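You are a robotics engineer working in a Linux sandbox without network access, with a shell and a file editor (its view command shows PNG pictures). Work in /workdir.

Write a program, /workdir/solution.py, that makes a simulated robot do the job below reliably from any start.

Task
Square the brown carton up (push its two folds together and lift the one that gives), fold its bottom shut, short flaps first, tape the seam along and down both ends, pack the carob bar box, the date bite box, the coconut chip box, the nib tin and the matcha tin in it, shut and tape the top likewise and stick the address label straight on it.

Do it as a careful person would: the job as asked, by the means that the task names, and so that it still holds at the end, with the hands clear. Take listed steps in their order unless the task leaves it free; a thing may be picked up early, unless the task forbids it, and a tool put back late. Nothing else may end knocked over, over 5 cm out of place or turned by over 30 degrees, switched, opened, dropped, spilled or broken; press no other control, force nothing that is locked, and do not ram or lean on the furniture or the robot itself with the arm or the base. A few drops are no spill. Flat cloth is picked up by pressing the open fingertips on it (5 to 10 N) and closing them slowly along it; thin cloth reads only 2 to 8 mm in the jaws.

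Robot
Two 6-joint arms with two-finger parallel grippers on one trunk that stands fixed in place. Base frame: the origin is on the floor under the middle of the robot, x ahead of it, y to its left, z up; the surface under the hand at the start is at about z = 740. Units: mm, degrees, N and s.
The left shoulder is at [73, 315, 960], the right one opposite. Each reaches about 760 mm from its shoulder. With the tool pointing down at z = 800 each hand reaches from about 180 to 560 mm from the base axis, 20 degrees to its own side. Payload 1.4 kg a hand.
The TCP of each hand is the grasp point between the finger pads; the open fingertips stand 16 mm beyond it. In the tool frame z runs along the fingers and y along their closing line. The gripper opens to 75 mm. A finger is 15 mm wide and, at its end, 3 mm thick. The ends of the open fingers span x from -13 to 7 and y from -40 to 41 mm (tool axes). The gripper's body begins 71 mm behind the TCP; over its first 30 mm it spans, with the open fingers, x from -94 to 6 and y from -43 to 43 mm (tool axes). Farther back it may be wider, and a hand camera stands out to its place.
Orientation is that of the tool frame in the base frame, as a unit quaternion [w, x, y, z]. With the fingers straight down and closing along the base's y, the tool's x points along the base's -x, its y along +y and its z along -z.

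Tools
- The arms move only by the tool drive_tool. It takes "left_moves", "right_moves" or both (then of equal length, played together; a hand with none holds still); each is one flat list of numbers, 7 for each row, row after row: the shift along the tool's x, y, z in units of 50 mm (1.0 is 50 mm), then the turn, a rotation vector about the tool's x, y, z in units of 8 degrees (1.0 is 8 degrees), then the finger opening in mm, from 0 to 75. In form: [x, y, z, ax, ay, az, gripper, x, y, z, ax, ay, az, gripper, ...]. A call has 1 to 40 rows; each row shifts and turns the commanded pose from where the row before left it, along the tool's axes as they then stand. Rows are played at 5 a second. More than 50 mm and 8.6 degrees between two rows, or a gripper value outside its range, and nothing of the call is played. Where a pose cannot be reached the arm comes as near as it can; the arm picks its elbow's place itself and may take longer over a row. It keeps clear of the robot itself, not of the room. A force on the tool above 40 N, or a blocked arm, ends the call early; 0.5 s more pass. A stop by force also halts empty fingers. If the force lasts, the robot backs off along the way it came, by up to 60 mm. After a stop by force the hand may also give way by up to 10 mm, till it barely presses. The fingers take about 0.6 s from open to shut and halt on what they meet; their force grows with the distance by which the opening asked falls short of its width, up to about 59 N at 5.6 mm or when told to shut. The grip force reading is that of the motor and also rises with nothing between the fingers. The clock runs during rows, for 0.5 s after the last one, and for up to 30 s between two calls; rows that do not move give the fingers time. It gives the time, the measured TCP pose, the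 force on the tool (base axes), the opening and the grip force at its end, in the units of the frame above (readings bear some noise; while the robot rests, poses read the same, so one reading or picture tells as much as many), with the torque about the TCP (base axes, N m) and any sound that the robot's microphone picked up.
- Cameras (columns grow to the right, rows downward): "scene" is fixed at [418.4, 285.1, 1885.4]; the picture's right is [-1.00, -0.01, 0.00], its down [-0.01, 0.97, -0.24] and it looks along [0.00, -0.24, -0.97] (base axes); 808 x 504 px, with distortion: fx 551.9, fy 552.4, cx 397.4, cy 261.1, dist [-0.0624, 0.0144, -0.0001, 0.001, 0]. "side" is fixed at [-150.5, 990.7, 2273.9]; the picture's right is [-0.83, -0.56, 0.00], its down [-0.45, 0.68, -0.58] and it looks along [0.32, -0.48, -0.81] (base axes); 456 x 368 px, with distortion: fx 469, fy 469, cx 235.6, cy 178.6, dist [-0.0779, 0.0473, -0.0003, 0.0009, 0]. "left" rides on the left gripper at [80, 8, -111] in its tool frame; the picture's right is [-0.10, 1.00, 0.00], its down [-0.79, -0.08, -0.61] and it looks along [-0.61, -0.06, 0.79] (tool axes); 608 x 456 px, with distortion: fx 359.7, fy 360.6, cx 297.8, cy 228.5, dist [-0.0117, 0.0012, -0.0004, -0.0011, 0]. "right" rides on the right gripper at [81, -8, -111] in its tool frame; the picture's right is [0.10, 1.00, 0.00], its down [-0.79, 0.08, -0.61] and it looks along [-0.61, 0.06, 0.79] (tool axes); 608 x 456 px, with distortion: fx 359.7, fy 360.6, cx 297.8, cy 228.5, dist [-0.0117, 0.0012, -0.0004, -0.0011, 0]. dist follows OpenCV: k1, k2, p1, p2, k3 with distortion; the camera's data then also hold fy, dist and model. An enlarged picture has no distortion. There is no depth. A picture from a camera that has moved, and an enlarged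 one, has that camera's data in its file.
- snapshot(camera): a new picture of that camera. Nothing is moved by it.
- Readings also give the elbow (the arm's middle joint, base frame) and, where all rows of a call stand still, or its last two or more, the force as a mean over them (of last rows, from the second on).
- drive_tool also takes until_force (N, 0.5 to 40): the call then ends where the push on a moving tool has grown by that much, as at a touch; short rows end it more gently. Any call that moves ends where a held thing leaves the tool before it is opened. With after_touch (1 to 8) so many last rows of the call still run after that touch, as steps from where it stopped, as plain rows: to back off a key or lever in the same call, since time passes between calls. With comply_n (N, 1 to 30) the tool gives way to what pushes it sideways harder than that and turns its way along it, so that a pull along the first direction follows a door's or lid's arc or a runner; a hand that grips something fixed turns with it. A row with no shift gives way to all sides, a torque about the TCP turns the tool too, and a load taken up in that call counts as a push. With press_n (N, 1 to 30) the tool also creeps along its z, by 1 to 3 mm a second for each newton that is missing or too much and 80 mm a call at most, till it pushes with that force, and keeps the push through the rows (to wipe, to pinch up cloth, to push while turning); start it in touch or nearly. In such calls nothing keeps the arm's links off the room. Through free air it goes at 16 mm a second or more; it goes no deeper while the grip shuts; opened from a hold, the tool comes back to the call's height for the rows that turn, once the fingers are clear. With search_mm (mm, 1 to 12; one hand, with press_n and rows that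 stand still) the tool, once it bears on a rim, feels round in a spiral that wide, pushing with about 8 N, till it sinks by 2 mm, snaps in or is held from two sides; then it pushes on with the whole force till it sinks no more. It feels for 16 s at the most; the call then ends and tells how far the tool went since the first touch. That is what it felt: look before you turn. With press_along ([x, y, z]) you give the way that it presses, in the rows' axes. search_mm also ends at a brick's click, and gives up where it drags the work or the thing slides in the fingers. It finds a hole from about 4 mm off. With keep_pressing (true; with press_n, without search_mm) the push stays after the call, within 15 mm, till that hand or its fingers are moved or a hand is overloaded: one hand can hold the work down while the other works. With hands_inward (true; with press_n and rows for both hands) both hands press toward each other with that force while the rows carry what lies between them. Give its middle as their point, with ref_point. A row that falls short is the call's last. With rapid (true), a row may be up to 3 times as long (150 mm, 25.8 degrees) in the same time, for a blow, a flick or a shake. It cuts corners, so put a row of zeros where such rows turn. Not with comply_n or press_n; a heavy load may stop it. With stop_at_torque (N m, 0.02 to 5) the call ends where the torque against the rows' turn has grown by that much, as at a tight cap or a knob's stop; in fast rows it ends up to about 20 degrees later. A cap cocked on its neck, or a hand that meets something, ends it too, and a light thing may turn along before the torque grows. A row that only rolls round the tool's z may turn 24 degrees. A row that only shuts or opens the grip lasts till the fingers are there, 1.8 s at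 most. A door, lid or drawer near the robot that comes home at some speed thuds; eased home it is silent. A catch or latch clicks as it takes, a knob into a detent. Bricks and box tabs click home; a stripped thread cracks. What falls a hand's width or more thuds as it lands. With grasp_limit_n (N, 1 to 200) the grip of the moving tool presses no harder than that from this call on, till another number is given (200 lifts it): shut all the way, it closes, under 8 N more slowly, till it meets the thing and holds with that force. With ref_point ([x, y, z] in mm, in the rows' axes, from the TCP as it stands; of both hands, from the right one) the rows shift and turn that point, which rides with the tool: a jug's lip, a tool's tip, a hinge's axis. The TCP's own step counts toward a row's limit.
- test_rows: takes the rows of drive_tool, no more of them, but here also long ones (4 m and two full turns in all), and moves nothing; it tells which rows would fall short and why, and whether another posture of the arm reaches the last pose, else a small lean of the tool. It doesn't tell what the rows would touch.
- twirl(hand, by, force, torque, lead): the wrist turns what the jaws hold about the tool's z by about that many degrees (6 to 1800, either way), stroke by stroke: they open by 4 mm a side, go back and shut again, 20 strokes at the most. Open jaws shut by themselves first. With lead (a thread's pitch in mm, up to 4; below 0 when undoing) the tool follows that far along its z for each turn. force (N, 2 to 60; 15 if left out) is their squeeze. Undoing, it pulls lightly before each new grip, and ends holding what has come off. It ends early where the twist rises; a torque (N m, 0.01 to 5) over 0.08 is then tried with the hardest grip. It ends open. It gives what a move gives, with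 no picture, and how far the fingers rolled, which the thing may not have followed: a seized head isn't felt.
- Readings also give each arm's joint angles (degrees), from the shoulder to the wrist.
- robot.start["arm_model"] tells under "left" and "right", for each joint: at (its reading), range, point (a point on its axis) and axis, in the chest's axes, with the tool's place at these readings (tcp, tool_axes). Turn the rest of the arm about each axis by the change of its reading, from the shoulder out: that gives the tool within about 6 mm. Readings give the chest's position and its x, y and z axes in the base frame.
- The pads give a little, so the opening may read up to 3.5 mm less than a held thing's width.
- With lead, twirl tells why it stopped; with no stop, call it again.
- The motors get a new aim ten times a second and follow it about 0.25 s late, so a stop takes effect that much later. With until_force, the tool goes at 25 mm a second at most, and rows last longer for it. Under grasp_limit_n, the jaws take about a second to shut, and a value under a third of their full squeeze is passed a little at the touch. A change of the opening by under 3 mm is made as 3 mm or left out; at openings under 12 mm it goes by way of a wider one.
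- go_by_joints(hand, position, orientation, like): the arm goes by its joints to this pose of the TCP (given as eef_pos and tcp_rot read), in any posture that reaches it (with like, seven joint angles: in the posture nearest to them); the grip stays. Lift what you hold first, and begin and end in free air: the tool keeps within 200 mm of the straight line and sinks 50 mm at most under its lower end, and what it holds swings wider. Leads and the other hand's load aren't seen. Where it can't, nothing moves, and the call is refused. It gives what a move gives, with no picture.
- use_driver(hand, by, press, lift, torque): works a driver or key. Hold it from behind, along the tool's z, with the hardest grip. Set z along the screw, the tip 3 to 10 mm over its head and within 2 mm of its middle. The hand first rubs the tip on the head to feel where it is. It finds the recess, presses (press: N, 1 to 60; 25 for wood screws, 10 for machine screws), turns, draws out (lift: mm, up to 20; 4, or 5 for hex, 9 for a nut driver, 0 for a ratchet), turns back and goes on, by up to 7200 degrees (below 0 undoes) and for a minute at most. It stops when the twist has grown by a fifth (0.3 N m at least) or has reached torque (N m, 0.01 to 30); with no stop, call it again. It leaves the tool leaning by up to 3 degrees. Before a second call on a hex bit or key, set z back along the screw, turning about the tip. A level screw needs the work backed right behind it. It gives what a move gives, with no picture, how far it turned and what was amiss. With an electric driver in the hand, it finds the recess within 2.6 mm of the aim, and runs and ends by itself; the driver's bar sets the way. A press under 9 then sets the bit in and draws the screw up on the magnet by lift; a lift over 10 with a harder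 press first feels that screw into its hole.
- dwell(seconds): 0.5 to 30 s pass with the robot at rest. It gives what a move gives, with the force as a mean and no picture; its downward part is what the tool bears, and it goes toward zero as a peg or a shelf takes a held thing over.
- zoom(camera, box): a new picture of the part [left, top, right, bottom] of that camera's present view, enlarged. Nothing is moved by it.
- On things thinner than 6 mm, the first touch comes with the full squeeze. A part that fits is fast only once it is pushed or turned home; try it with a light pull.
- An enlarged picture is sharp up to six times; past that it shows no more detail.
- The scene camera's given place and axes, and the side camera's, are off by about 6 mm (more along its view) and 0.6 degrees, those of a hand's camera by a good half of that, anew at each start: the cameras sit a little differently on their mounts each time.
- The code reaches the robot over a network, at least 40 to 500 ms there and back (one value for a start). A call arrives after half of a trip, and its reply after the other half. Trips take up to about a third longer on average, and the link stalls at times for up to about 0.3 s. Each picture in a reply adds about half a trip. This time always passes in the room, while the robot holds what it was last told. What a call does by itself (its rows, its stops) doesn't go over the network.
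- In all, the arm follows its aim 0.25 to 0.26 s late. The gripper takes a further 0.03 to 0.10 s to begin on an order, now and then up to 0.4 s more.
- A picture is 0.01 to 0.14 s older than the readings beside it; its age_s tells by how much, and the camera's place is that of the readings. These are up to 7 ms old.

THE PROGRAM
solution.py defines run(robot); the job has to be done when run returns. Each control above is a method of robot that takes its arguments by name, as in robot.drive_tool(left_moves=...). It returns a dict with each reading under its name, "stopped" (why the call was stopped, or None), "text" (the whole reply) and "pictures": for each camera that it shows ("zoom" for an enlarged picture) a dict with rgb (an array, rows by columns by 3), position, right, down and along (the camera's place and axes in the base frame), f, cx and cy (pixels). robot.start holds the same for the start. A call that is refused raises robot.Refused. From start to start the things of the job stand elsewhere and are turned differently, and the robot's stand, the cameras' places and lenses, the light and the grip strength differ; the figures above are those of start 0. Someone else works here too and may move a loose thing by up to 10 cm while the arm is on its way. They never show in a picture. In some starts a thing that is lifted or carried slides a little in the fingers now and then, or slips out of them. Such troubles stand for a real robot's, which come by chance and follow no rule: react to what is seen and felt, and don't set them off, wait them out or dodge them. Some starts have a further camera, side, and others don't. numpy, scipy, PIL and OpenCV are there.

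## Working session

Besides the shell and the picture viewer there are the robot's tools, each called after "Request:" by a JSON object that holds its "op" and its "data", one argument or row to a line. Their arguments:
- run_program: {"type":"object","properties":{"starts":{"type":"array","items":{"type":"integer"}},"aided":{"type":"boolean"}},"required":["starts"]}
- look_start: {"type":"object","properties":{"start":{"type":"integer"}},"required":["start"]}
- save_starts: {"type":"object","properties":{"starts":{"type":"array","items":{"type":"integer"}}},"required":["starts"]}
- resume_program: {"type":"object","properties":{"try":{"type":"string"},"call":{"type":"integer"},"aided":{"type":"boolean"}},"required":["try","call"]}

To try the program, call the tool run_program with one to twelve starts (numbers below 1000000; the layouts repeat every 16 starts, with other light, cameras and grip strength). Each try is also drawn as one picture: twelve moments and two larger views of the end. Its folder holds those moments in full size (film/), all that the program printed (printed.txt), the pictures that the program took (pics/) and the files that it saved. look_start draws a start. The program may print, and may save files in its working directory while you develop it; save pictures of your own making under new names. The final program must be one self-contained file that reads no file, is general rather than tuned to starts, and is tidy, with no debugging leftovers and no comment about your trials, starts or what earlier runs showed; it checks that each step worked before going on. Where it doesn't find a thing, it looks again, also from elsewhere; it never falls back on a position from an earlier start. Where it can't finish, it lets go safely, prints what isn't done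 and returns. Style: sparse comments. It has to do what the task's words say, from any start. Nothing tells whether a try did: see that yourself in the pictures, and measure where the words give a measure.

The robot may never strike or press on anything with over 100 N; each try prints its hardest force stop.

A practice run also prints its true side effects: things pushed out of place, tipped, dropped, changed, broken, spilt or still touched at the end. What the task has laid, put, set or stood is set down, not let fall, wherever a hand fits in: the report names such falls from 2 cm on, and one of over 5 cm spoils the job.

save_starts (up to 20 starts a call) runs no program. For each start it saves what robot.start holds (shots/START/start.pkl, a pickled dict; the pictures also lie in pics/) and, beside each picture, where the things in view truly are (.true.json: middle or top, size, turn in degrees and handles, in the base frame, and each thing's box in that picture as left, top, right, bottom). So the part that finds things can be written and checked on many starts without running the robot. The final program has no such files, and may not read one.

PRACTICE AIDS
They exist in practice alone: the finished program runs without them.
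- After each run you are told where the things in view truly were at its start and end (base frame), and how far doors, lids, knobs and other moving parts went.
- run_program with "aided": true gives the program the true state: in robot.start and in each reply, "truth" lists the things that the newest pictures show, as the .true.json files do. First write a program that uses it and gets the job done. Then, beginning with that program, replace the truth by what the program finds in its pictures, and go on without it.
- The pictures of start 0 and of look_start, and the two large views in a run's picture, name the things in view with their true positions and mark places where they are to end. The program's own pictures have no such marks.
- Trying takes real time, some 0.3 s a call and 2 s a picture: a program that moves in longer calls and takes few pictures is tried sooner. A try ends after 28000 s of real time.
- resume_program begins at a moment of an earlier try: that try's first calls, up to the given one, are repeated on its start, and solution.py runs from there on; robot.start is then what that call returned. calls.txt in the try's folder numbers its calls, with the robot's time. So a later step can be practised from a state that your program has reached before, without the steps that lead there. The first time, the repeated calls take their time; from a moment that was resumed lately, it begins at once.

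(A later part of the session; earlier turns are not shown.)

```bash
cd /workdir; cat > lg2.sh <<'E'
#!/bin/bash
grep -v "hardest\|MISSED\|fold \|roll \|saw \(date\|coco\|nib\|matcha\|carob\|carton\|below left\)\|stow\|!! reach\|build\|box [0-9]\|tin [0-9]\|flap 3" /workdir/runs/$1/log.txt | awk '{if($2=="shove"){printf "%s/%s ",$4,$5; last=$7" fl"$8}else{if(last)print " end",last; last=""; print substr($0,1,150)}}'
E
chmod +x lg2.sh; ./lg2.sh 170_start78; ./lg2.sh 171_start91
```

```text
#437 saw tape gun hand -108,-666,-31 0.78 err 1,10,-4
#440 hand 6 0 -16 -34,-578,-19
#441 STOP stopped in row 17 (right hand): the arm was blocked; the commanded pose is now the measured one
#441 ## the right forearm leant on something, up to 20 N
#442 FAILED grasp_gun stopped in row 17 (right hand): the arm was blocked; the commanded pose is now the measure
#444 STOP stopped in row 9 (right hand): the arm was blocked; the commanded pose is now the measured one
#444 ## the right forearm leant on something, up to 31 N
#446 ## the right forearm leant on something, up to 13 N
#455 saw tape gun hand -110,-668,-31 0.82 err -1,8,-4
#458 hand 6 -10 18 -34,-578,-19
#459 STOP stopped in row 17 (right hand): the arm was blocked; the commanded pose is now the measured one
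#459 ## the right forearm leant on something, up to 43 N
#460 FAILED grasp_gun stopped in row 17 (right hand): the arm was blocked; the commanded pose is now the measure
#472 saw tape gun hand -110,-668,-31 0.82 err -1,8,-4
#475 hand 6 -10 18 -34,-578,-19
#477 STOP stopped in row 3 (right hand): the arm was blocked; the commanded pose is now the measured one
#477 ## the right forearm leant on something, up to 14 N
#478 FAILED grasp_gun stopped in row 3 (right hand): the arm was blocked; the commanded pose is now the measured
#490 saw tape gun hand -110,-668,-31 0.82 err -1,8,-4
#493 hand 6 -10 18 -34,-578,-19
#495 STOP stopped in row 3 (right hand): the arm was blocked; the commanded pose is now the measured one
#495 ## the right forearm leant on something, up to 47 N
#496 FAILED grasp_gun stopped in row 3 (right hand): the arm was blocked; the commanded pose is now the measured
#497 ## the right forearm leant on something, up to 6 N
#508 saw tape gun hand -110,-668,-31 0.82 err -1,8,-4
#511 hand 6 -10 18 -34,-578,-19
#512 ## the right forearm leant on something, up to 8 N
#513 STOP stopped in row 3 (right hand): the arm was blocked; the commanded pose is now the measured one
#513 ## the right forearm leant on something, up to 22 N
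#514 FAILED grasp_gun stopped in row 3 (right hand): the arm was blocked; the commanded pose is now the measured
#526 saw tape gun hand -110,-669,-31 0.82 err -1,7,-4
#529 hand 6 -10 18 -34,-578,-19
#530 ## the right forearm leant on something, up to 5 N
#531 STOP stopped in row 3 (right hand): the arm was blocked; the commanded pose is now the measured one
#531 ## the right forearm leant on something, up to 16 N
#532 FAILED grasp_gun stopped in row 3 (right hand): the arm was blocked; the commanded pose is now the measured
#544 saw tape gun hand -110,-668,-30 0.82 err -1,8,-3
#547 hand 6 0 -16 -34,-578,-19
#548 STOP stopped in row 17 (right hand): the arm was blocked; the commanded pose is now the measured one
#548 ## the right forearm leant on something, up to 32 N
#549 FAILED grasp_gun stopped in row 17 (right hand): the arm was blocked; the commanded pose is now the measure
#551 STOP stopped in row 9 (right hand): the arm was blocked; the commanded pose is now the measured one
#551 ## the right forearm leant on something, up to 40 N
#555 FAILED END the tape gun could not be picked up ['take_gun']
#471 saw tape gun hand -10,-518,-34 0.81 err 5,-1,-1
#509 FAILED END the tape gun lies out of reach ['tape', 'take_gun', 'turn_gun']
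```

```bash
cd /workdir && wc -l src/*.py && grep -n "def " src/d_steps.py | head -150
```

```text
   176 src/a_geometry.py
   206 src/b_arms.py
   235 src/c1_view.py
   519 src/c2_eyes.py
  1024 src/d_steps.py
  2160 total
21:def along_seam(pitch, lean=0):
26:def on_flap(half, angle, r, off):
32:def drawn_in(hand, p, R, opening=None):
38:def poking(hand, tip, lean=0, roll=0):
45:def off_platform(p, R):
51:def shoves(pattern):
63:def next_shove(pattern, board, goal, room, carton, penalty):
72:    def miss(at, turn):
75:    def pushes(at, turn):
98:    def __init__(self, robot):
105:    def calibrate(self):
114:    def see_goods(self, near):
122:    def look_round(self):
128:    def survey(self):
137:    def take_stock(self, right_side, places):
149:    def clear_the_middle(self):
158:    def draw_out(self):
171:    def withdraw(self):
184:    def attempt(self, action, *arguments):
194:    def see_box(self, guess=None, flaps=None):
199:    def slide(self, start, end, spots, force):
203:        def tips(k, up):
224:    def shove(self, hand, spot, normal, way, level):
229:        def tip(point, z):
256:    def move_board(self, pattern, board, goal, see=None):
273:    def move_gun_board(self, goal):
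277:    def make_room(self):
285:    def board_back(self):
290:    def lay_out(self):
305:    def raise_fold(self, lean, rise, force):
310:        def folds(gap, z):
314:        def squeeze(left, down, right):
317:        def backstop(t):
321:        def lifter(t):
326:        def swing(start, end, force, hold=0):
367:    def square(self):
380:    def shut_on(self, hand, what, least, most, limit=200):
386:    def swing_up(self, goal):
390:        def hand(pitch):
393:        def holding(x, z):
409:    def stand(self):
422:    def pinch(self, place, y, pitch, lean, r, opening=None):
426:    def take_flap(self, y, pitch, lean, r):
433:    def tow(self, goal, *hold):
438:    def leave_flap(self, y, pitch, lean, r):
443:    def drag(self, goal):
450:    def place(self, goal, mm=15, degrees=5):
460:    def fold(self, fingers, half, hinge, end, start=0, brace=0):
468:        def radius(a):
471:        def tips(a, away=0, up=0):
498:    def leave_folds(self, way_back):
503:    def fold_short(self):
508:    def trap_short(self):
512:        def bridge(z):
527:    def crease_far(self):
529:        def lean_to(*leans, hold=0):
540:    def fold_long(self):
544:        def wall(away, up=0):
558:    def fold_flaps(self):
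577:    def at_gun(self, place, spot, attitude, up, grip=None):
580:    def see_gun(self):
587:    def grasp_gun(self, spot, attitude, trust=0):
601:    def lay_gun(self, place, spot, attitude):
613:    def has_room(self, place, spot, attitude, spare):
622:    def turn_gun(self, goal):
633:    def handy(self, place, spare):
638:    def handy_place(self):
647:    def take_gun(self):
657:    def lift_gun(self):
661:    def hold_shut(self):
672:    def hold_aside(self):
681:    def with_gun(self, y, z, tilt):
686:    def roller_at(self):
690:    def roll(self, *points, force=(0, 0), contact=None, gain=0.5, **options):
702:    def run_tape(self):
747:    def holds_gun(self):
750:    def leave_seam(self):
770:    def tape_seam(self):
781:    def tape(self):
792:    def clamped(self, place, y, z, gap=-2):
795:    def clamp(self, y, z, force):
805:    def unclamp(self, place, y, z):
812:    def swing_round(self):
822:    def turn_over(self):
834:    def above(self, name, z, opening=None):
841:    def pick(self, name):
859:    def stow(self, name):
864:        def inside(k, up, opening=None):
881:    def put_back(self, name):
889:    def carry(self, name):
899:    def pack(self):
911:    def peel_label(self):
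931:    def take_label(self):
938:    def with_label(self, angle, up):
942:    def lay_label(self):
956:    def press_label(self):
967:    def stick_label(self):
978:    def gun_back(self):
986:    def set_aside(self, goal):
991:    def tray_back(self):
1005:    def give_up(self):
1011:def run(robot):
```

```bash
cd /workdir && cat src/a_geometry.py && cat src/b_arms.py
```

```text
"""Squares up the brown carton, tapes its bottom, packs it, tapes its top and labels it."""
import re
from contextlib import suppress
from itertools import product

import cv2
import numpy as np
from scipy import ndimage
from scipy.optimize import least_squares
from scipy.spatial.transform import Rotation

rad, deg = np.radians, np.degrees
TABLE = 740.0
UP = np.array([0.0, 0.0, 1.0])
DOWN = np.diag([-1.0, 1.0, -1.0])
SIDE = {"left": 1, "right": -1}
LOW = np.array([-148, -88, 17, -88, 2, -118.0])
HIGH = np.array([173, 118, 175, 88, 178, 118.0])
STIFFNESS = np.array([78, 80, 80, 28, 11, 10.0])  # N m per radian


class Trouble(Exception):
    """A step did not have its effect."""


def V(*a):
    return np.array(a, float)


def unit(v):
    return np.asarray(v, float) / np.linalg.norm(v)


def rx(a):
    c, s = np.cos(rad(a)), np.sin(rad(a))
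    return np.array([[1, 0, 0], [0, c, -s], [0, s, c]])


def ry(a):
    c, s = np.cos(rad(a)), np.sin(rad(a))
    return np.array([[c, 0, s], [0, 1, 0], [-s, 0, c]])


def rz(a):
    c, s = np.cos(rad(a)), np.sin(rad(a))
    return np.array([[c, -s, 0], [s, c, 0], [0, 0, 1]])


def rotvec(R):
    return deg(Rotation.from_matrix(R).as_rotvec())


def from_rotvec(v):
    return Rotation.from_rotvec(rad(v)).as_matrix()


def wrap(a, period=360.0):
    return (a + period / 2) % period - period / 2


def heading(v):
    return deg(np.arctan2(v[1], v[0]))


class Place:
    """A level frame on the table. A carton's seam runs along its y."""

    def __init__(self, x, y, yaw):
        self.origin, self.yaw, self.axes = V(x, y, TABLE), float(yaw), rz(yaw)

    def numbers(self):
        return V(*self.origin[:2], self.yaw)

    def at(self, x, y, z):
        return self.origin + self.axes @ V(x, y, z)

    def local(self, p):
        return (p - self.origin) @ self.axes

    def tip(self, x, y, z, attitude, grip=None):
        """Waypoint that puts the fingertips at a point of this frame."""
        R = self.axes @ attitude
        return self.at(x, y, z) - 16 * R[:, 2], R, grip

    def moved(self, x=0, y=0, yaw=0):
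        return Place(*self.at(x, y, 0)[:2], self.yaw + yaw)

    def towards(self, other, k):
        return Place(*(self.origin + k * (other.origin - self.origin))[:2], self.yaw + k * (other.yaw - self.yaw))

    def near(self, other, mm, degrees):
        return np.linalg.norm(self.origin - other.origin) < mm and abs(self.yaw - other.yaw) < degrees


def shoulder(hand):
    return V(60, 300 * SIDE[hand], 960)


def ik(hand, p, R):
    """Joint angles for a TCP pose and their least margin to a limit, in degrees."""
    s = SIDE[hand]
    w = p - R @ V(44, 0, 166.3) - shoulder(hand)
    yaw = heading(w)
    N = rz(-yaw) @ R @ DOWN
    lean = deg(np.arcsin(np.clip(-N[1, 2], -1, 1)))
    pitch = deg(np.arctan2(N[0, 2], N[2, 2]))
    roll = deg(np.arctan2(N[1, 0], N[1, 1]))
    r = np.hypot(w[0], w[1]) - 20 + 74 * np.sin(rad(pitch))
    h = w[2] + 74 * np.cos(rad(pitch))
    span = np.hypot(r, h)
    d = np.clip(span, 20, 516.2)
    q2 = deg(np.arctan2(r, h) - np.arccos((d * d + 264 ** 2 - 252.24 ** 2) / (2 * 264 * d)))
    q3 = deg(np.arccos((d * d - 264 ** 2 - 252.24 ** 2) / (2 * 264 * 252.24))) + 13.76
    q = V(-s * yaw, q2, q3, wrap(pitch + 180 - q2 - q3), 90 + s * lean, s * roll)
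    return q, min(np.min(q - LOW), np.min(HIGH - q), (512 - span) / 1.5)


def links(hand, q):
    """Shoulder, elbow, wrist pitch, wrist centre, TCP and tool axes for joint angles."""
    s = SIDE[hand]
    Z = rz(-s * q[0])
    a = shoulder(hand) + Z @ V(20, 0, 0)
    b = a + Z @ ry(q[1]) @ V(0, 0, 264)
    c = b + Z @ ry(q[1] + q[2] - 90) @ V(245, 0, 60)
    P = Z @ ry(q[1] + q[2] + q[3] - 180)
    w = c + P @ V(0, 0, -74)
    R = P @ rx(s * (q[4] - 90)) @ rz(s * q[5]) @ DOWN
    return a, b, c, w, w + R @ V(44, 0, 166.3), R


def jacobian(hand, q):
    """TCP shift (m) and turn for one radian of each joint."""
    p, R = links(hand, q)[4:]
    J = np.zeros((6, 6))
    for i in range(6):
        p1, R1 = links(hand, q + 0.01 * np.eye(6)[i])[4:]
        D = R1 @ R.T
        J[:, i] = np.r_[(p1 - p) / 1000, D[2, 1], D[0, 2], D[1, 0]] / rad(0.01)
    return J


def sag(hand, q):
    """Degrees by which the links give under their own weight, unseen by the readings."""
    a, b, c, w, p, R = links(hand, q)
    pitch, centre = rz(-SIDE[hand] * q[0])[:, 1], p + R @ V(-25, 0, -110)
    lean = SIDE[hand] * np.cross(pitch, (c - w) / 74)
    terms = ((pitch, centre - a + 1.5 * ((b + c) / 2 - a)), (pitch, centre - b + 0.75 * (c - b)), (pitch, centre - c), (lean, centre - w))
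    torque = [0.0098 * (axis[1] * lever[0] - axis[0] * lever[1]) for axis, lever in terms]
    return V(0, *torque, 0) * V(0, 0.08, 0.05, 0.6, 1.3, 0)


class Build:
    """How an arm departs from its readings: joint zeros, the base's shift and turn, the camera's shift and turn."""
    SPREAD = np.repeat([3, 3, 15, 2, 2.5, 0.3], 3)

    def __init__(self, hand, numbers=np.zeros(18)):
        self.hand, self.numbers, self.pivot = hand, numbers, shoulder(hand)
        self.zeros, self.shift, self.turn = numbers[:6], numbers[6:9], from_rotvec(numbers[9:12])
        self.camera_shift, self.camera_turn = numbers[12:15], from_rotvec(numbers[15:])

    def links(self, q):
        *points, R = links(self.hand, q + self.zeros + sag(self.hand, q))
        return *(self.pivot + self.shift + (points - self.pivot) @ self.turn.T), self.turn @ R

    def joints(self, p, R):
        q = ik(self.hand, self.pivot + (p - self.shift - self.pivot) @ self.turn, self.turn.T @ R)[0] - self.zeros
        return q - sag(self.hand, q)

    def camera(self, q, position, axes):
        """True place of the hand's camera from the place that is given."""
        (p0, R0), (p, R) = links(self.hand, q)[4:], self.links(q)[4:]
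        return p + R @ ((position - p0) @ R0 + self.camera_shift), R @ R0.T @ axes @ self.camera_turn


def margin(hand, waypoints):
    return min(ik(hand, *w[:2])[1] for w in waypoints)


STAY = (None, None, None)
FREE = {"left": V(0, 0, 0), "right": V(0, 0, 0)}


def leaned(hand, p, R):
    """A pose that would stretch the arm is leaned outward about the fingertips."""
    tip, axis = p + 16 * R[:, 2], rz(heading(p - shoulder(hand)))[:, 1]
    for angle in range(21):
        S = from_rotvec(-angle * axis) @ R
        if ik(hand, tip - 16 * S[:, 2], S)[0][2] > 33:
            return tip - 16 * S[:, 2], S
    return p, R


def both(*pairs):
    """Turns a series of waypoints for each hand into a path for each hand."""
    return {hand: [pair[hand] for pair in pairs] for hand in pairs[0]}


class Arms:
    """Drives the arms along waypoints (position, axes, opening), making up for their soft, sticky joints."""

    def __init__(self, robot):
        self.robot, self.now = robot, robot.start
        self.build = {h: Build(h) for h in SIDE}
        self.aim, self.sent = {h: self.pose(h) for h in SIDE}, {h: self.reading(h) for h in SIDE}
        self.grip = {h: float(np.clip(self.width(h), 0, 75)) for h in SIDE}
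        self.sense, self.wrench, self.offset = ({h: np.zeros(6) for h in SIDE} for _ in range(3))
        self.sounds, self.rest = [], {h: (V(290, 350 * s, 1010), ry(-20) @ DOWN) for h, s in SIDE.items()}

    def call(self, control, **arguments):
        try:
            reply = getattr(self.robot, control)(**arguments)
        except self.robot.Refused as refusal:
            raise Trouble(f"{control} was refused: {refusal}")
        if "left_eef_pos" in reply:
            self.now = reply
        for line in re.findall(r"heard: (.*)", reply["text"]):
            self.sounds += re.findall(r"[a-z]+", line)
        return reply

    def reading(self, hand):
        w, x, y, z = self.now[hand + "_tcp_rot"]
        return V(*self.now[hand + "_eef_pos"]), Rotation.from_quat([x, y, z, w]).as_matrix()

    def joints(self, hand):
        return ik(hand, *self.reading(hand))[0]

    def pose(self, hand):
        return self.build[hand].links(self.joints(hand))[4:]

    def tip(self, hand):
        p, R = self.pose(hand)
        return p + 16 * R[:, 2]

    def width(self, hand):
        return self.now[hand + "_gripper_width"]

    def dwell(self, seconds):
        self.call("dwell", seconds=seconds)

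    def by_joints(self, hand, p, R):
        """Also makes sure that the robot's commanded pose is the one that later rows count from."""
        asked = links(hand, np.clip(self.build[hand].joints(p, R), LOW + 3, HIGH - 3))[4:]
        x, y, z, w = Rotation.from_matrix(asked[1]).as_quat().tolist()
        reply = self.call("go_by_joints", hand=hand, position=asked[0].tolist(), orientation=[w, x, y, z])
        for state in (self.sense, self.wrench, self.offset):
            state[hand] = np.zeros(6)
        self.aim[hand], self.sent[hand] = (self.pose(hand), self.reading(hand)) if reply["stopped"] else ((p, R), asked)
        if reply["stopped"]:
            raise Trouble(reply["stopped"])

    def regain(self, hands):
        """Makes the commanded poses known again after a stop; hands that are too close together back off first."""
        for backed in (False, True):
            try:
                for h in hands:
                    self.by_joints(h, *self.pose(h))
                return
            except Trouble:
                if backed:
                    raise
                self.call("drive_tool", **{h + "_moves": [0, 0, -0.4, 0, 0, 0, self.grip[h]] * 5 for h in hands})

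    def interpolate(self, paths, speed, spin, by_joints):
        poses, at, grip = [], dict(self.aim), dict(self.grip)
        for i in range(max(map(len, paths.values()))):
            goal, n = {}, 1
            for h, path in paths.items():
                p, R, opening = path[min(i, len(path) - 1)]
                goal[h] = leaned(h, at[h][0] if p is None else p, at[h][1] if R is None else R)
                grip[h] = grip[h] if opening is None else opening
                way = np.linalg.norm(goal[h][0] - at[h][0]) / speed
                n = max(n, int(np.ceil(max(way, np.linalg.norm(rotvec(at[h][1].T @ goal[h][1])) / spin) - 1e-6)))
            for k in np.arange(1, n + 1) / n:
                step = {}
                for h, (p, R) in goal.items():
                    p0, R0 = at[h]
                    if by_joints:
                        arch = V(0, -min(1, 7 * k, 7 * (1 - k)) * min(6, np.linalg.norm(p - p0) / 40), 0, 0, 0, 0)
                        step[h] = (*links(h, (1 - k) * ik(h, p0, R0)[0] + k * ik(h, p, R)[0] + arch)[4:], grip[h])
                    else:
                        step[h] = (p0 + k * (p - p0), R0 @ from_rotvec(k * rotvec(R0.T @ R)), grip[h])
                poses.append(step)
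            at.update(goal)
        return poses

    def meets_robot(self, hand, path):
        """Asks the robot whether it would be in its own way."""
        rows, (p0, R0) = [], self.sent[hand]
        for step in self.interpolate({hand: path}, 60, 15, True):
            p, R = links(hand, self.build[hand].joints(*step[hand][:2]))[4:]
            rows += np.r_[(p - p0) @ R0 / 50, rotvec(R0.T @ R) / 8, step[hand][2]].tolist()
            p0, R0 = p, R
        return "would meet" in self.call("test_rows", **{hand + "_moves": rows})["text"]

    def command(self, hand, q, sense, wrench):
        """The pose to ask for so that the arm stands at q and pushes with the wrench."""
        reach = np.linalg.norm((links(hand, q)[3] - shoulder(hand))[:2])
        friction = V(0.27, 0.95 + 0.003 * (reach - 330), 0.87, 0.72, 0.6, 0.55)
        give = deg(jacobian(hand, q).T @ wrench / STIFFNESS) if wrench.any() else 0
        return links(hand, np.clip(q + give + friction * sense + self.offset[hand], LOW + 3, HIGH - 3))[4:]

    def move(self, left=None, right=None, speed=30, spin=6, hold=2, push=None, ramp=3, by_joints=False, again=True, **options):
        """Speed and spin are per row; push gives each hand a force or wrench, reached over ramp rows and kept."""
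        paths = {h: path for h, path in (("left", left), ("right", right)) if path}
        push = push or {}
        paths.update({h: [STAY] for h in push if h not in paths})
        poses = self.interpolate(paths, speed, spin, by_joints)
        poses += poses[-1:] * hold
        for h in paths:
            if margin(h, [poses[-1][h]]) < -25:
                raise Trouble(f"the {h} hand cannot reach there")
        before, sent, rows = dict(self.wrench), dict(self.sent), []
        self.wrench.update({h: np.r_[w, np.zeros(6)][:6] for h, w in push.items()})
        joints, wanted = {h: self.build[h].joints(*self.aim[h]) for h in paths}, {h: self.wrench[h] for h in paths}
        for i, step in enumerate(poses):
            goal, n, k = {}, 1, min(1, (i + 1) / min(ramp, len(poses)))
            for h in paths:
                q = self.build[h].joints(*step[h][:2])
                self.sense[h], joints[h] = np.clip(self.sense[h] + (q - joints[h]) / 0.12, -1, 1), q
                p, R = goal[h] = self.command(h, q, self.sense[h], (1 - k) * before[h] + k * self.wrench[h])
                n = max(n, int(np.linalg.norm(p - sent[h][0]) / 49) + 1,
                        int(np.linalg.norm(rotvec(sent[h][1].T @ R)) / 8.4) + 1)
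            for rest in range(n, 0, -1):
                row = {"step": i}
                for h, (p, R) in goal.items():
                    shift, turn = (p - sent[h][0]) / rest, rotvec(sent[h][1].T @ R) / rest
                    row[h] = np.round(np.r_[sent[h][1].T @ shift / 50, turn / 8, step[h][2]], 7).tolist()
                    sent[h] = (sent[h][0] + shift, sent[h][1] @ from_rotvec(turn))
                rows.append(row)
        for i in range(0, len(rows), 40):
            part = rows[i:i + 40]
            reply = self.call("drive_tool", **{h + "_moves": sum((row[h] for row in part), []) for h in paths}, **options)
            self.grip.update({h: part[-1][h][6] for h in paths})
            stop = reply["stopped"]
            short = [float(x) for pair in re.findall(r"short by ([\d.]+) mm and ([\d.]+)", reply["text"]) for x in pair]
            if stop or short:
                self.regain(paths)
                if stop or max(short) > 22:
                    raise Trouble(stop or "a pose was out of reach")
                if again:
                    rest = both(*poses[part[-1]["step"]:])
                    self.move(**rest, speed=speed, spin=spin, push=wanted, again=False, **options)
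                return
        self.sent = sent
        self.aim.update({h: poses[-1][h][:2] for h in paths})

    def go(self, hand, *waypoints, push=None, **options):
        self.move(**{hand: list(waypoints) or [STAY]}, push=None if push is None else {hand: push}, **options)

    def shift(self, hand, by, **options):
        self.go(hand, (self.aim[hand][0] + by, None, None), **options)

    def fingers(self, hand, opening, hold=3, **options):
        self.go(hand, (None, None, opening), hold=hold, **options)

    def trim(self, hand, held=(), gain=0.7, lever=V(0, 0, 0)):
        """Offsets the joints against the pose error, except in the directions in which the lever's end is held."""
        (p, R), (p0, R0) = self.pose(hand), self.aim[hand]
        error = np.r_[(p0 - p) / 1000, rad(rotvec(R0 @ R.T))]
        for normal in held:
            error[:3] -= normal * (normal @ (error[:3] + np.cross(error[3:], lever / 1000)))
        change = deg(np.linalg.solve(jacobian(hand, ik(hand, p0, R0)[0]), error))
        self.offset[hand] = np.clip(self.offset[hand] + gain * change, -8, 8)

    def settle(self, *hands, times=1):
        for _ in range(times):
            for h in hands:
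                self.trim(h)
            self.move(**{h: [STAY] for h in hands}, hold=1)

    def untrim(self, *hands):
        for h in hands or SIDE:
            self.offset[h] = np.zeros(6)

    def park(self, *hands):
        """Takes hands that are in free air out of the cameras' way."""
        self.untrim(*hands)
        hands = hands or tuple(SIDE)
        self.move(**{h: [(*self.rest[h], None)] for h in hands},
                  speed=40, spin=8, hold=0, by_joints=True, push={h: FREE[h] for h in hands})
        for h in hands:
            self.by_joints(h, *self.aim[h])
```

```bash
cd /workdir && sed -n 1,305p src/d_steps.py
```

```text
FOLD_AT = Place(388, -8, 13)  # both hands reach the short flaps here
TAPE_AT = Place(445, -20, 60)  # here the gun passes the holding arm
ASIDE = Place(325, -100, 13), Place(428, -90, 53)  # the same, where the goods had to make way
ROLLER, ROLL = V(141.5, -50.5, 0), V(37, 8.5, 0)  # in the gun's frame
GUN_Z, GUN_OPENING = 37, 50
TURN_GRIP, TAPE_GRIP = V(-52, -17.5, 0), V(-38, -17.5, 0)
TAPE_HAND = ry(-10) @ DOWN @ rz(180)
CLAMP_HAND = {"left": rz(210) @ ry(-60) @ DOWN @ rz(-45), "right": rz(15) @ ry(-55) @ DOWN @ rz(100)}
# Where each good goes in the carton (across, along, underside), and the hand's pitch as it takes and leaves it
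STOW = {"carob bar box": (33, -30, 8, 14, 14), "date bite box": (-33, -30, 8, 14, 14),
        "coconut chip box": (-31, -28, 44, 14, 14), "nib tin": (31, -57, 40, 20, 24), "matcha tin": (31, 1, 40, 16, 5)}
LABEL_HAND, LABEL_X = ry(-63) @ DOWN @ rz(-90), -29
PAD = 7  # from a fingertip's middle to what it touches
FLAP_END = 90, 60  # place and pitch of a pinch that keeps the hand clear of the other flaps
FOLDED = 33  # a flap that has been folded springs back no farther
HOLD = 21  # N with which the left hand keeps the carton down


def along_seam(pitch, lean=0):
    """Fingers closing across the seam, pointing away from its near end and, by lean, to the near side."""
    return rz(-90) @ rx(-lean) @ ry(-pitch) @ DOWN


def on_flap(half, angle, r, off):
    """Outward and upward place of a point that stands off a flap's outer face."""
    a = rad(angle)
    return half - r * np.sin(a) + off * np.cos(a), r * np.cos(a) + off * np.sin(a)


def drawn_in(hand, p, R, opening=None):
    """The waypoint, moved toward the shoulder till it is within reach."""
    way = (shoulder(hand) - p) * V(1, 1, 0)
    return next(((p + k * way, R, opening) for k in np.linspace(0, 0.4, 21) if ik(hand, p + k * way, R)[1] > 3), (p, R, opening))


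def poking(hand, tip, lean=0, roll=0):
    """Waypoint of shut fingertips at a point, leaning the more the farther out it is."""
    far = tip - shoulder(hand)
    R = rz(heading(far)) @ rx(lean) @ ry(-np.interp(np.hypot(*far[:2]), [400, 540], [12, 26])) @ DOWN @ rz(roll)
    return tip - 16 * R[:, 2], R, 0


def off_platform(p, R):
    """How far the gripper's body stays from the robot's platform."""
    points = p + block(np.linspace(-94, 6, 6), (-43, 43), (-71, -100)) @ R.T
    return np.linalg.norm(points - np.clip(points, PLATFORM[0], PLATFORM[-1]), axis=1).min()


def shoves(pattern):
    """Pushes on a board's edges at which a fingertip does not slip, as complex numbers in the board's frame."""
    length, width, _ = np.abs(pattern.solids[0][0])
    side, lever, slant, by = (grid((2, 1), (0.8, 0.2), (48, 12), (45, 15)) + V(0, 0, 0, 60)).T
    normal = 1j ** side
    arm = normal * np.where(side % 2, 1j * lever * length - width, 1j * lever * width - length)
    way = normal * by * np.exp(1j * rad(slant))
    spin = (arm.conj() * way).imag / (95 ** 2 + abs(arm) ** 2)
    shift = way - 1j * spin * arm
    return np.array([arm, normal, way, shift, np.exp(1j * spin)])[:, (abs(np.angle(shift / normal)) < rad(28)) & (side > -2)]


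def next_shove(pattern, board, goal, room, carton, penalty):
    """The first of the two pushes that best take a board to its goal, or None if it gains too little.

    Pushes that start at the carton cost the penalty. Those along an arm are shunned, as the finger digs in or jumps.
    The board's middle has to stay well on the table.
    """
    arm, normal, way, shift, spin = shoves(pattern)
    here, there, box = ((complex(*place.origin[:2]), np.exp(1j * rad(place.yaw))) for place in (board, goal, carton))

    def miss(at, turn):
        return abs(at - there[0]) + 1.5 * deg(abs(np.angle(turn / there[1])))

    def pushes(at, turn):
        start, end = at + turn * (arm - 20 * normal), at + turn * (arm + way)
        off = (start - box[0]) / box[1]
        toll = 10 + penalty * ((abs(off.real) < 150) & (abs(off.imag) < 195)) + 500 * (np.minimum(start.real, end.real) < 252)
        middle, tolls = at + turn * shift, []
        toll = toll + 1000 * (room.inside(np.stack([middle.real, middle.imag], -1)) < min(33, room.inside(board.origin)))
        for hand in SIDE:
            a, b = (point - complex(*shoulder(hand)[:2]) for point in (start, end))
            lengthwise = abs(np.cos(np.angle(turn * way / (a + b))))
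            tolls.append(toll + 500 * (np.maximum(abs(a), abs(b)) > 565) + 150 * np.maximum(0, lengthwise - 0.4))
        return np.array(tolls), middle, turn * spin

    tolls, at, turn = pushes(*here)
    later, *ends = pushes(at[:, None], turn[:, None])
    cost = tolls + 0.2 * miss(at, turn) + 0.8 * np.minimum(miss(at, turn), (later.min(0) + miss(*ends)).min(1))
    hand, i = np.unravel_index(cost.argmin(), cost.shape)
    if cost.min() < miss(*here) - 5:
        end = board.moved(shift[i].real, shift[i].imag, deg(np.angle(spin[i])))
        spot, *directions = (board.axes @ V(z[i].real, z[i].imag, 0) for z in (arm, normal, way))
        return end, list(SIDE)[hand], board.origin + spot, *directions


class Job:
    def __init__(self, robot):
        self.arms = Arms(robot)
        self.eyes = Eyes(self.arms)
        self.top, self.flaps = TALL, np.zeros(4)
        self.gun = self.board_home = self.tray_home = None
        self.gun_held, self.goods = False, {}

    def calibrate(self):
        for _ in range(3):
            learnt = all(self.eyes.calibrate(h, self.box) for h in SIDE)
            self.box, before = self.eyes.flat(self.box), self.box
            if learnt and self.box.near(before, 3, 1):
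                self.room = Room(self.eyes.look("scene"), self.box)
                return
        raise Trouble("the hands' cameras did not see the carton well")

    def see_goods(self, near):
        """Also gives the place of the board under them."""
        for i, name in enumerate(GOODS):
            rough = self.eyes.good(name, near, 220 if i else 300)
            near = self.goods[name] = self.eyes.good(name, rough, 20)
        carob, _, coconut, *_ = (good.origin for good in self.goods.values())
        return Place(*carob[:2], heading(coconut - carob)).moved(x=110)

    def look_round(self):
        self.eyes.clear_the_view()
        self.arms.park()
        self.box = self.eyes.first_flat()
        self.tray = self.see_goods(Place(400, 200, 90))

    def survey(self):
        self.look_round()
        right_side, places = self.tray.moved(y=-670), (FOLD_AT, TAPE_AT)
        if self.tray.near(TAPE_AT, 130, 360):
            self.clear_the_middle()
            self.draw_out()
            places = ASIDE
        self.take_stock(right_side, places)

    def take_stock(self, right_side, places):
        eyes = self.eyes
        self.calibrate()
        walls = rim((-80, 80), (-114, 114))
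        self.fold_at = self.room.nearest(places[0], walls)
        self.tape_at = self.room.nearest(places[1], np.vstack([walls, rim((-25, 25), (-195, 0))]))
        self.gun = self.gun_home = eyes.gun(eyes.gun(right_side.moved(x=-20), 330))
        right_side = Place(*self.gun.origin[:2], right_side.yaw)
        self.wall = self.room.right_edge(right_side)
        self.label = eyes.label(eyes.label(right_side.moved(x=180), 330))
        self.note("places", self.wall, self.fold_at, self.tape_at, self.arms.rest["left"][0], self.arms.rest["right"][0])

    def clear_the_middle(self):
        """Pushes the goods' board from where the hands have to work to the table's near left corner."""
        self.calibrate()
        home = self.tray_home = self.see_goods(self.tray)
        x, y = (max(by for by in range(0, 145, 3) if not by or self.room.inside(home.at(*by * way)) > spare)
                for way, spare in ((V(-1, 0, 0), 38), (V(0, 1, 0), 48)))
        self.note("corner", x, y)
        self.tray = self.move_board(TRAY, home, home.moved(-x, y, 32), self.see_goods)

    def draw_out(self):
        """Draws the flat carton out from under the robot's platform."""
        for _ in range(7):
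            self.box = self.eyes.flat(self.box, 60)
            middle = self.box.moved(y=-75)
            if middle.origin[0] > 300:
                return
            way = unit(ASIDE[0].at(0, -90, 0) - middle.origin)
            end = Place(*(middle.origin + 65 * way)[:2], middle.yaw)
            self.attempt(self.slide, middle, end, {"right": 110 * way}, 10)
            self.box = middle.towards(end, 0.7).moved(y=75)
        raise Trouble("the flat carton would not come out")

    def withdraw(self):
        """Lets go of the carton and takes the hands out of the way."""
        arms = self.arms
        arms.untrim()
        for h in SIDE:
            p, R = arms.pose(h)
            if np.linalg.norm(p - arms.rest[h][0]) > 60:
                with suppress(Trouble):
                    arms.go(h, (p, R, max(arms.grip[h], 30)), push=FREE[h], speed=99, spin=20, hold=3)
                    back = p - 55 * R[:, 2] + 15 * UP
                    arms.go(h, (back, R, None), (V(*back[:2], max(back[2], TABLE + self.top + 95)), R, None), speed=15, hold=0)
        arms.park()

    def attempt(self, action, *arguments):
        """Tells whether the action ran to its end; if it did not, the hands are taken away."""
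        try:
            action(*arguments)
            return True
        except Trouble as trouble:
            self.note("FAILED", action.__name__, str(trouble)[:90])
            self.withdraw()
            return False

    def see_box(self, guess=None, flaps=None):
        """The flaps are taken to stand as expected, or else as they last did."""
        likely = [self.flaps] if flaps is None else [V(*flaps), self.flaps]
        self.box, self.shear, self.flaps = self.eyes.box(guess or self.box, self.top, likely)

    def slide(self, start, end, spots, force):
        """Slides the flat carton's middle from start to end under fingertips that stand off it by spots."""
        arms = self.arms

        def tips(k, up):
            middle, turn = start.towards(end, k).at(0, 0, 9 + up), rz((k - 0.5) * (end.yaw - start.yaw))
            return {h: poking(h, middle + turn @ spot) for h, spot in spots.items()}

        arms.move(**both(tips(0, 110)), by_joints=True, hold=0)
        arms.move(**both(tips(0, 25)), hold=0)
        arms.move(**both(tips(0, 3)), speed=6, hold=0)
        arms.move(push={h: -force * UP for h in spots})
        way = {h: tips(1, 0)[h][0] - tips(0, 0)[h][0] for h in spots}
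        push = {h: 2.8 * w / max(np.linalg.norm(w), 10) - 0.9 * force * UP for h, w in way.items()}
        arms.move(**both(*[tips(k, 3) for k in np.linspace(0, 1, 7)[1:]]), speed=7, push=push, hold=3)
        for _ in range(2):
            for h in spots:
                arms.trim(h, [UP], 0.8)
            arms.move(push=push)
        self.note("slide lag", *[arms.aim[h][0] - arms.pose(h)[0] for h in spots])
        arms.untrim()
        arms.move(push=FREE)
        arms.move(**both(tips(1, 25), tips(1, 110)), speed=20, hold=0)
        arms.park()

    def shove(self, hand, spot, normal, way, level):
        """Pushes on a board's edge with the back of a finger, as hard as it takes. The finger slides on the table, if that is there."""
        arms, start, away = self.arms, spot - 20 * normal, heading(spot - shoulder(hand))
        slant, ahead, length = heading(normal) - away, unit(way), np.linalg.norm(way)

        def tip(point, z):
            lean = np.interp(point[0], [255, 305], [0, 22]) * np.sin(rad(slant))  # upright beside the platform
            return poking(hand, point + z * UP, lean, wrap(90 - slant - away / 3, 180) + away / 3)

        arms.go(hand, tip(start, 110), by_joints=True, hold=0)
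        arms.go(hand, tip(start, 20), speed=15)
        arms.settle(hand)
        arms.go(hand, tip(start, -12), speed=4)
        floor = arms.tip(hand)[2] - TABLE
        on_table = floor > -6
        z, done, force = (0, 0, 3) if on_table else (level, -7, 1)
        arms.go(hand, tip(start, z), tip(spot + 1.6 * done * normal, z), speed=4)
        arms.settle(hand, times=0 if on_table else 2)
        while done < length - 4 and force < 15 and (rise := arms.tip(hand)[2] - TABLE - max(floor, z)) < 9:
            goal, down = min(done + 13, length + 3), 0.3 * force * on_table + np.clip(0.6 * (rise - 1), 0, 4)
            arms.go(hand, tip(spot - 4 * normal + goal * ahead, z), speed=5, hold=1, ramp=2, push=force * ahead - down * UP)
            done = (arms.tip(hand) - spot + 4 * normal) @ ahead
            force = max(1, force + 0.15 * (goal - done - 3))
            self.note("shove", goal, done, force * 10, arms.aim[hand][0] - arms.pose(hand)[0], arms.tip(hand), floor)
            arms.trim(hand, [ahead, UP] if on_table else [ahead], 0.3)
            if not on_table and force > 4:  # it may have caught on the table's edge
                z += 1
        back = (arms.tip(hand) - 15 * normal) * V(1, 1, 0) + TABLE * UP
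        arms.untrim(hand)
        arms.go(hand, tip(back, 12), tip(back, 110), speed=10, hold=0, push=FREE[hand])
        arms.park(hand)

    def move_board(self, pattern, board, goal, see=None):
        """Gives the place that the board has got to."""
        carton, misses = (self.box, 500) if self.top == SHORT else (self.box.moved(y=-75), 25), 0
        for i in range(12):
            there = board.near(goal, min(16 + 5 * i, 35), min(9 + 2 * i, 15))
            plan = not there and next_shove(pattern, board, goal, self.room, *carton)
            if not plan:
                break
            self.note("plan", board, goal, *plan)
            self.attempt(self.shove, *plan[1:], 4 - 2 * (misses % 3))
            before, board = board, board.towards(plan[0], 0.6)
            board = see(board) if see else self.eyes.board(pattern, board)
            misses += board.near(before, 10, 4)
        if not board.near(goal, 38, 18):
            raise Trouble("a board would not move")
        return board

    def move_gun_board(self, goal):
        self.board = self.move_board(GUN_BOARD, self.board, goal)
        self.gun = self.eyes.gun(self.board.moved(yaw=10))

    def make_room(self):
        if self.board_home:
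            raise Trouble("there is no room to square the carton")
        self.board = self.board_home = self.eyes.board(GUN_BOARD, self.gun.moved(yaw=-10))
        self.move_gun_board(self.board.moved(y=-70))
        self.box = self.eyes.flat(self.box)
        self.room = Room(self.eyes.look("scene"), self.box)

    def board_back(self):
        if self.board_home:
            self.board = self.eyes.board(GUN_BOARD, self.board)
            self.move_gun_board(self.board_home)

    def lay_out(self):
        """Slides the flat carton to where it can be squared. If it is cramped, the gun's board makes way."""
        for _ in range(12):
            middle = self.box.moved(y=-75)
            if self.room.slack(middle.numbers()) >= 0:
                return
            end = self.room.next_slide(middle)
            if end is None:
                self.make_room()
                continue
            self.note("slide", end.moved(y=75))
            self.attempt(self.slide, middle, end, {h: V(0, 95 * s, 0) for h, s in SIDE.items()}, 4)
            self.box = self.eyes.flat(middle.towards(end, 0.7).moved(y=75), 60)
        raise Trouble("the flat carton would not slide into place")

    def raise_fold(self, lean, rise, force):
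```

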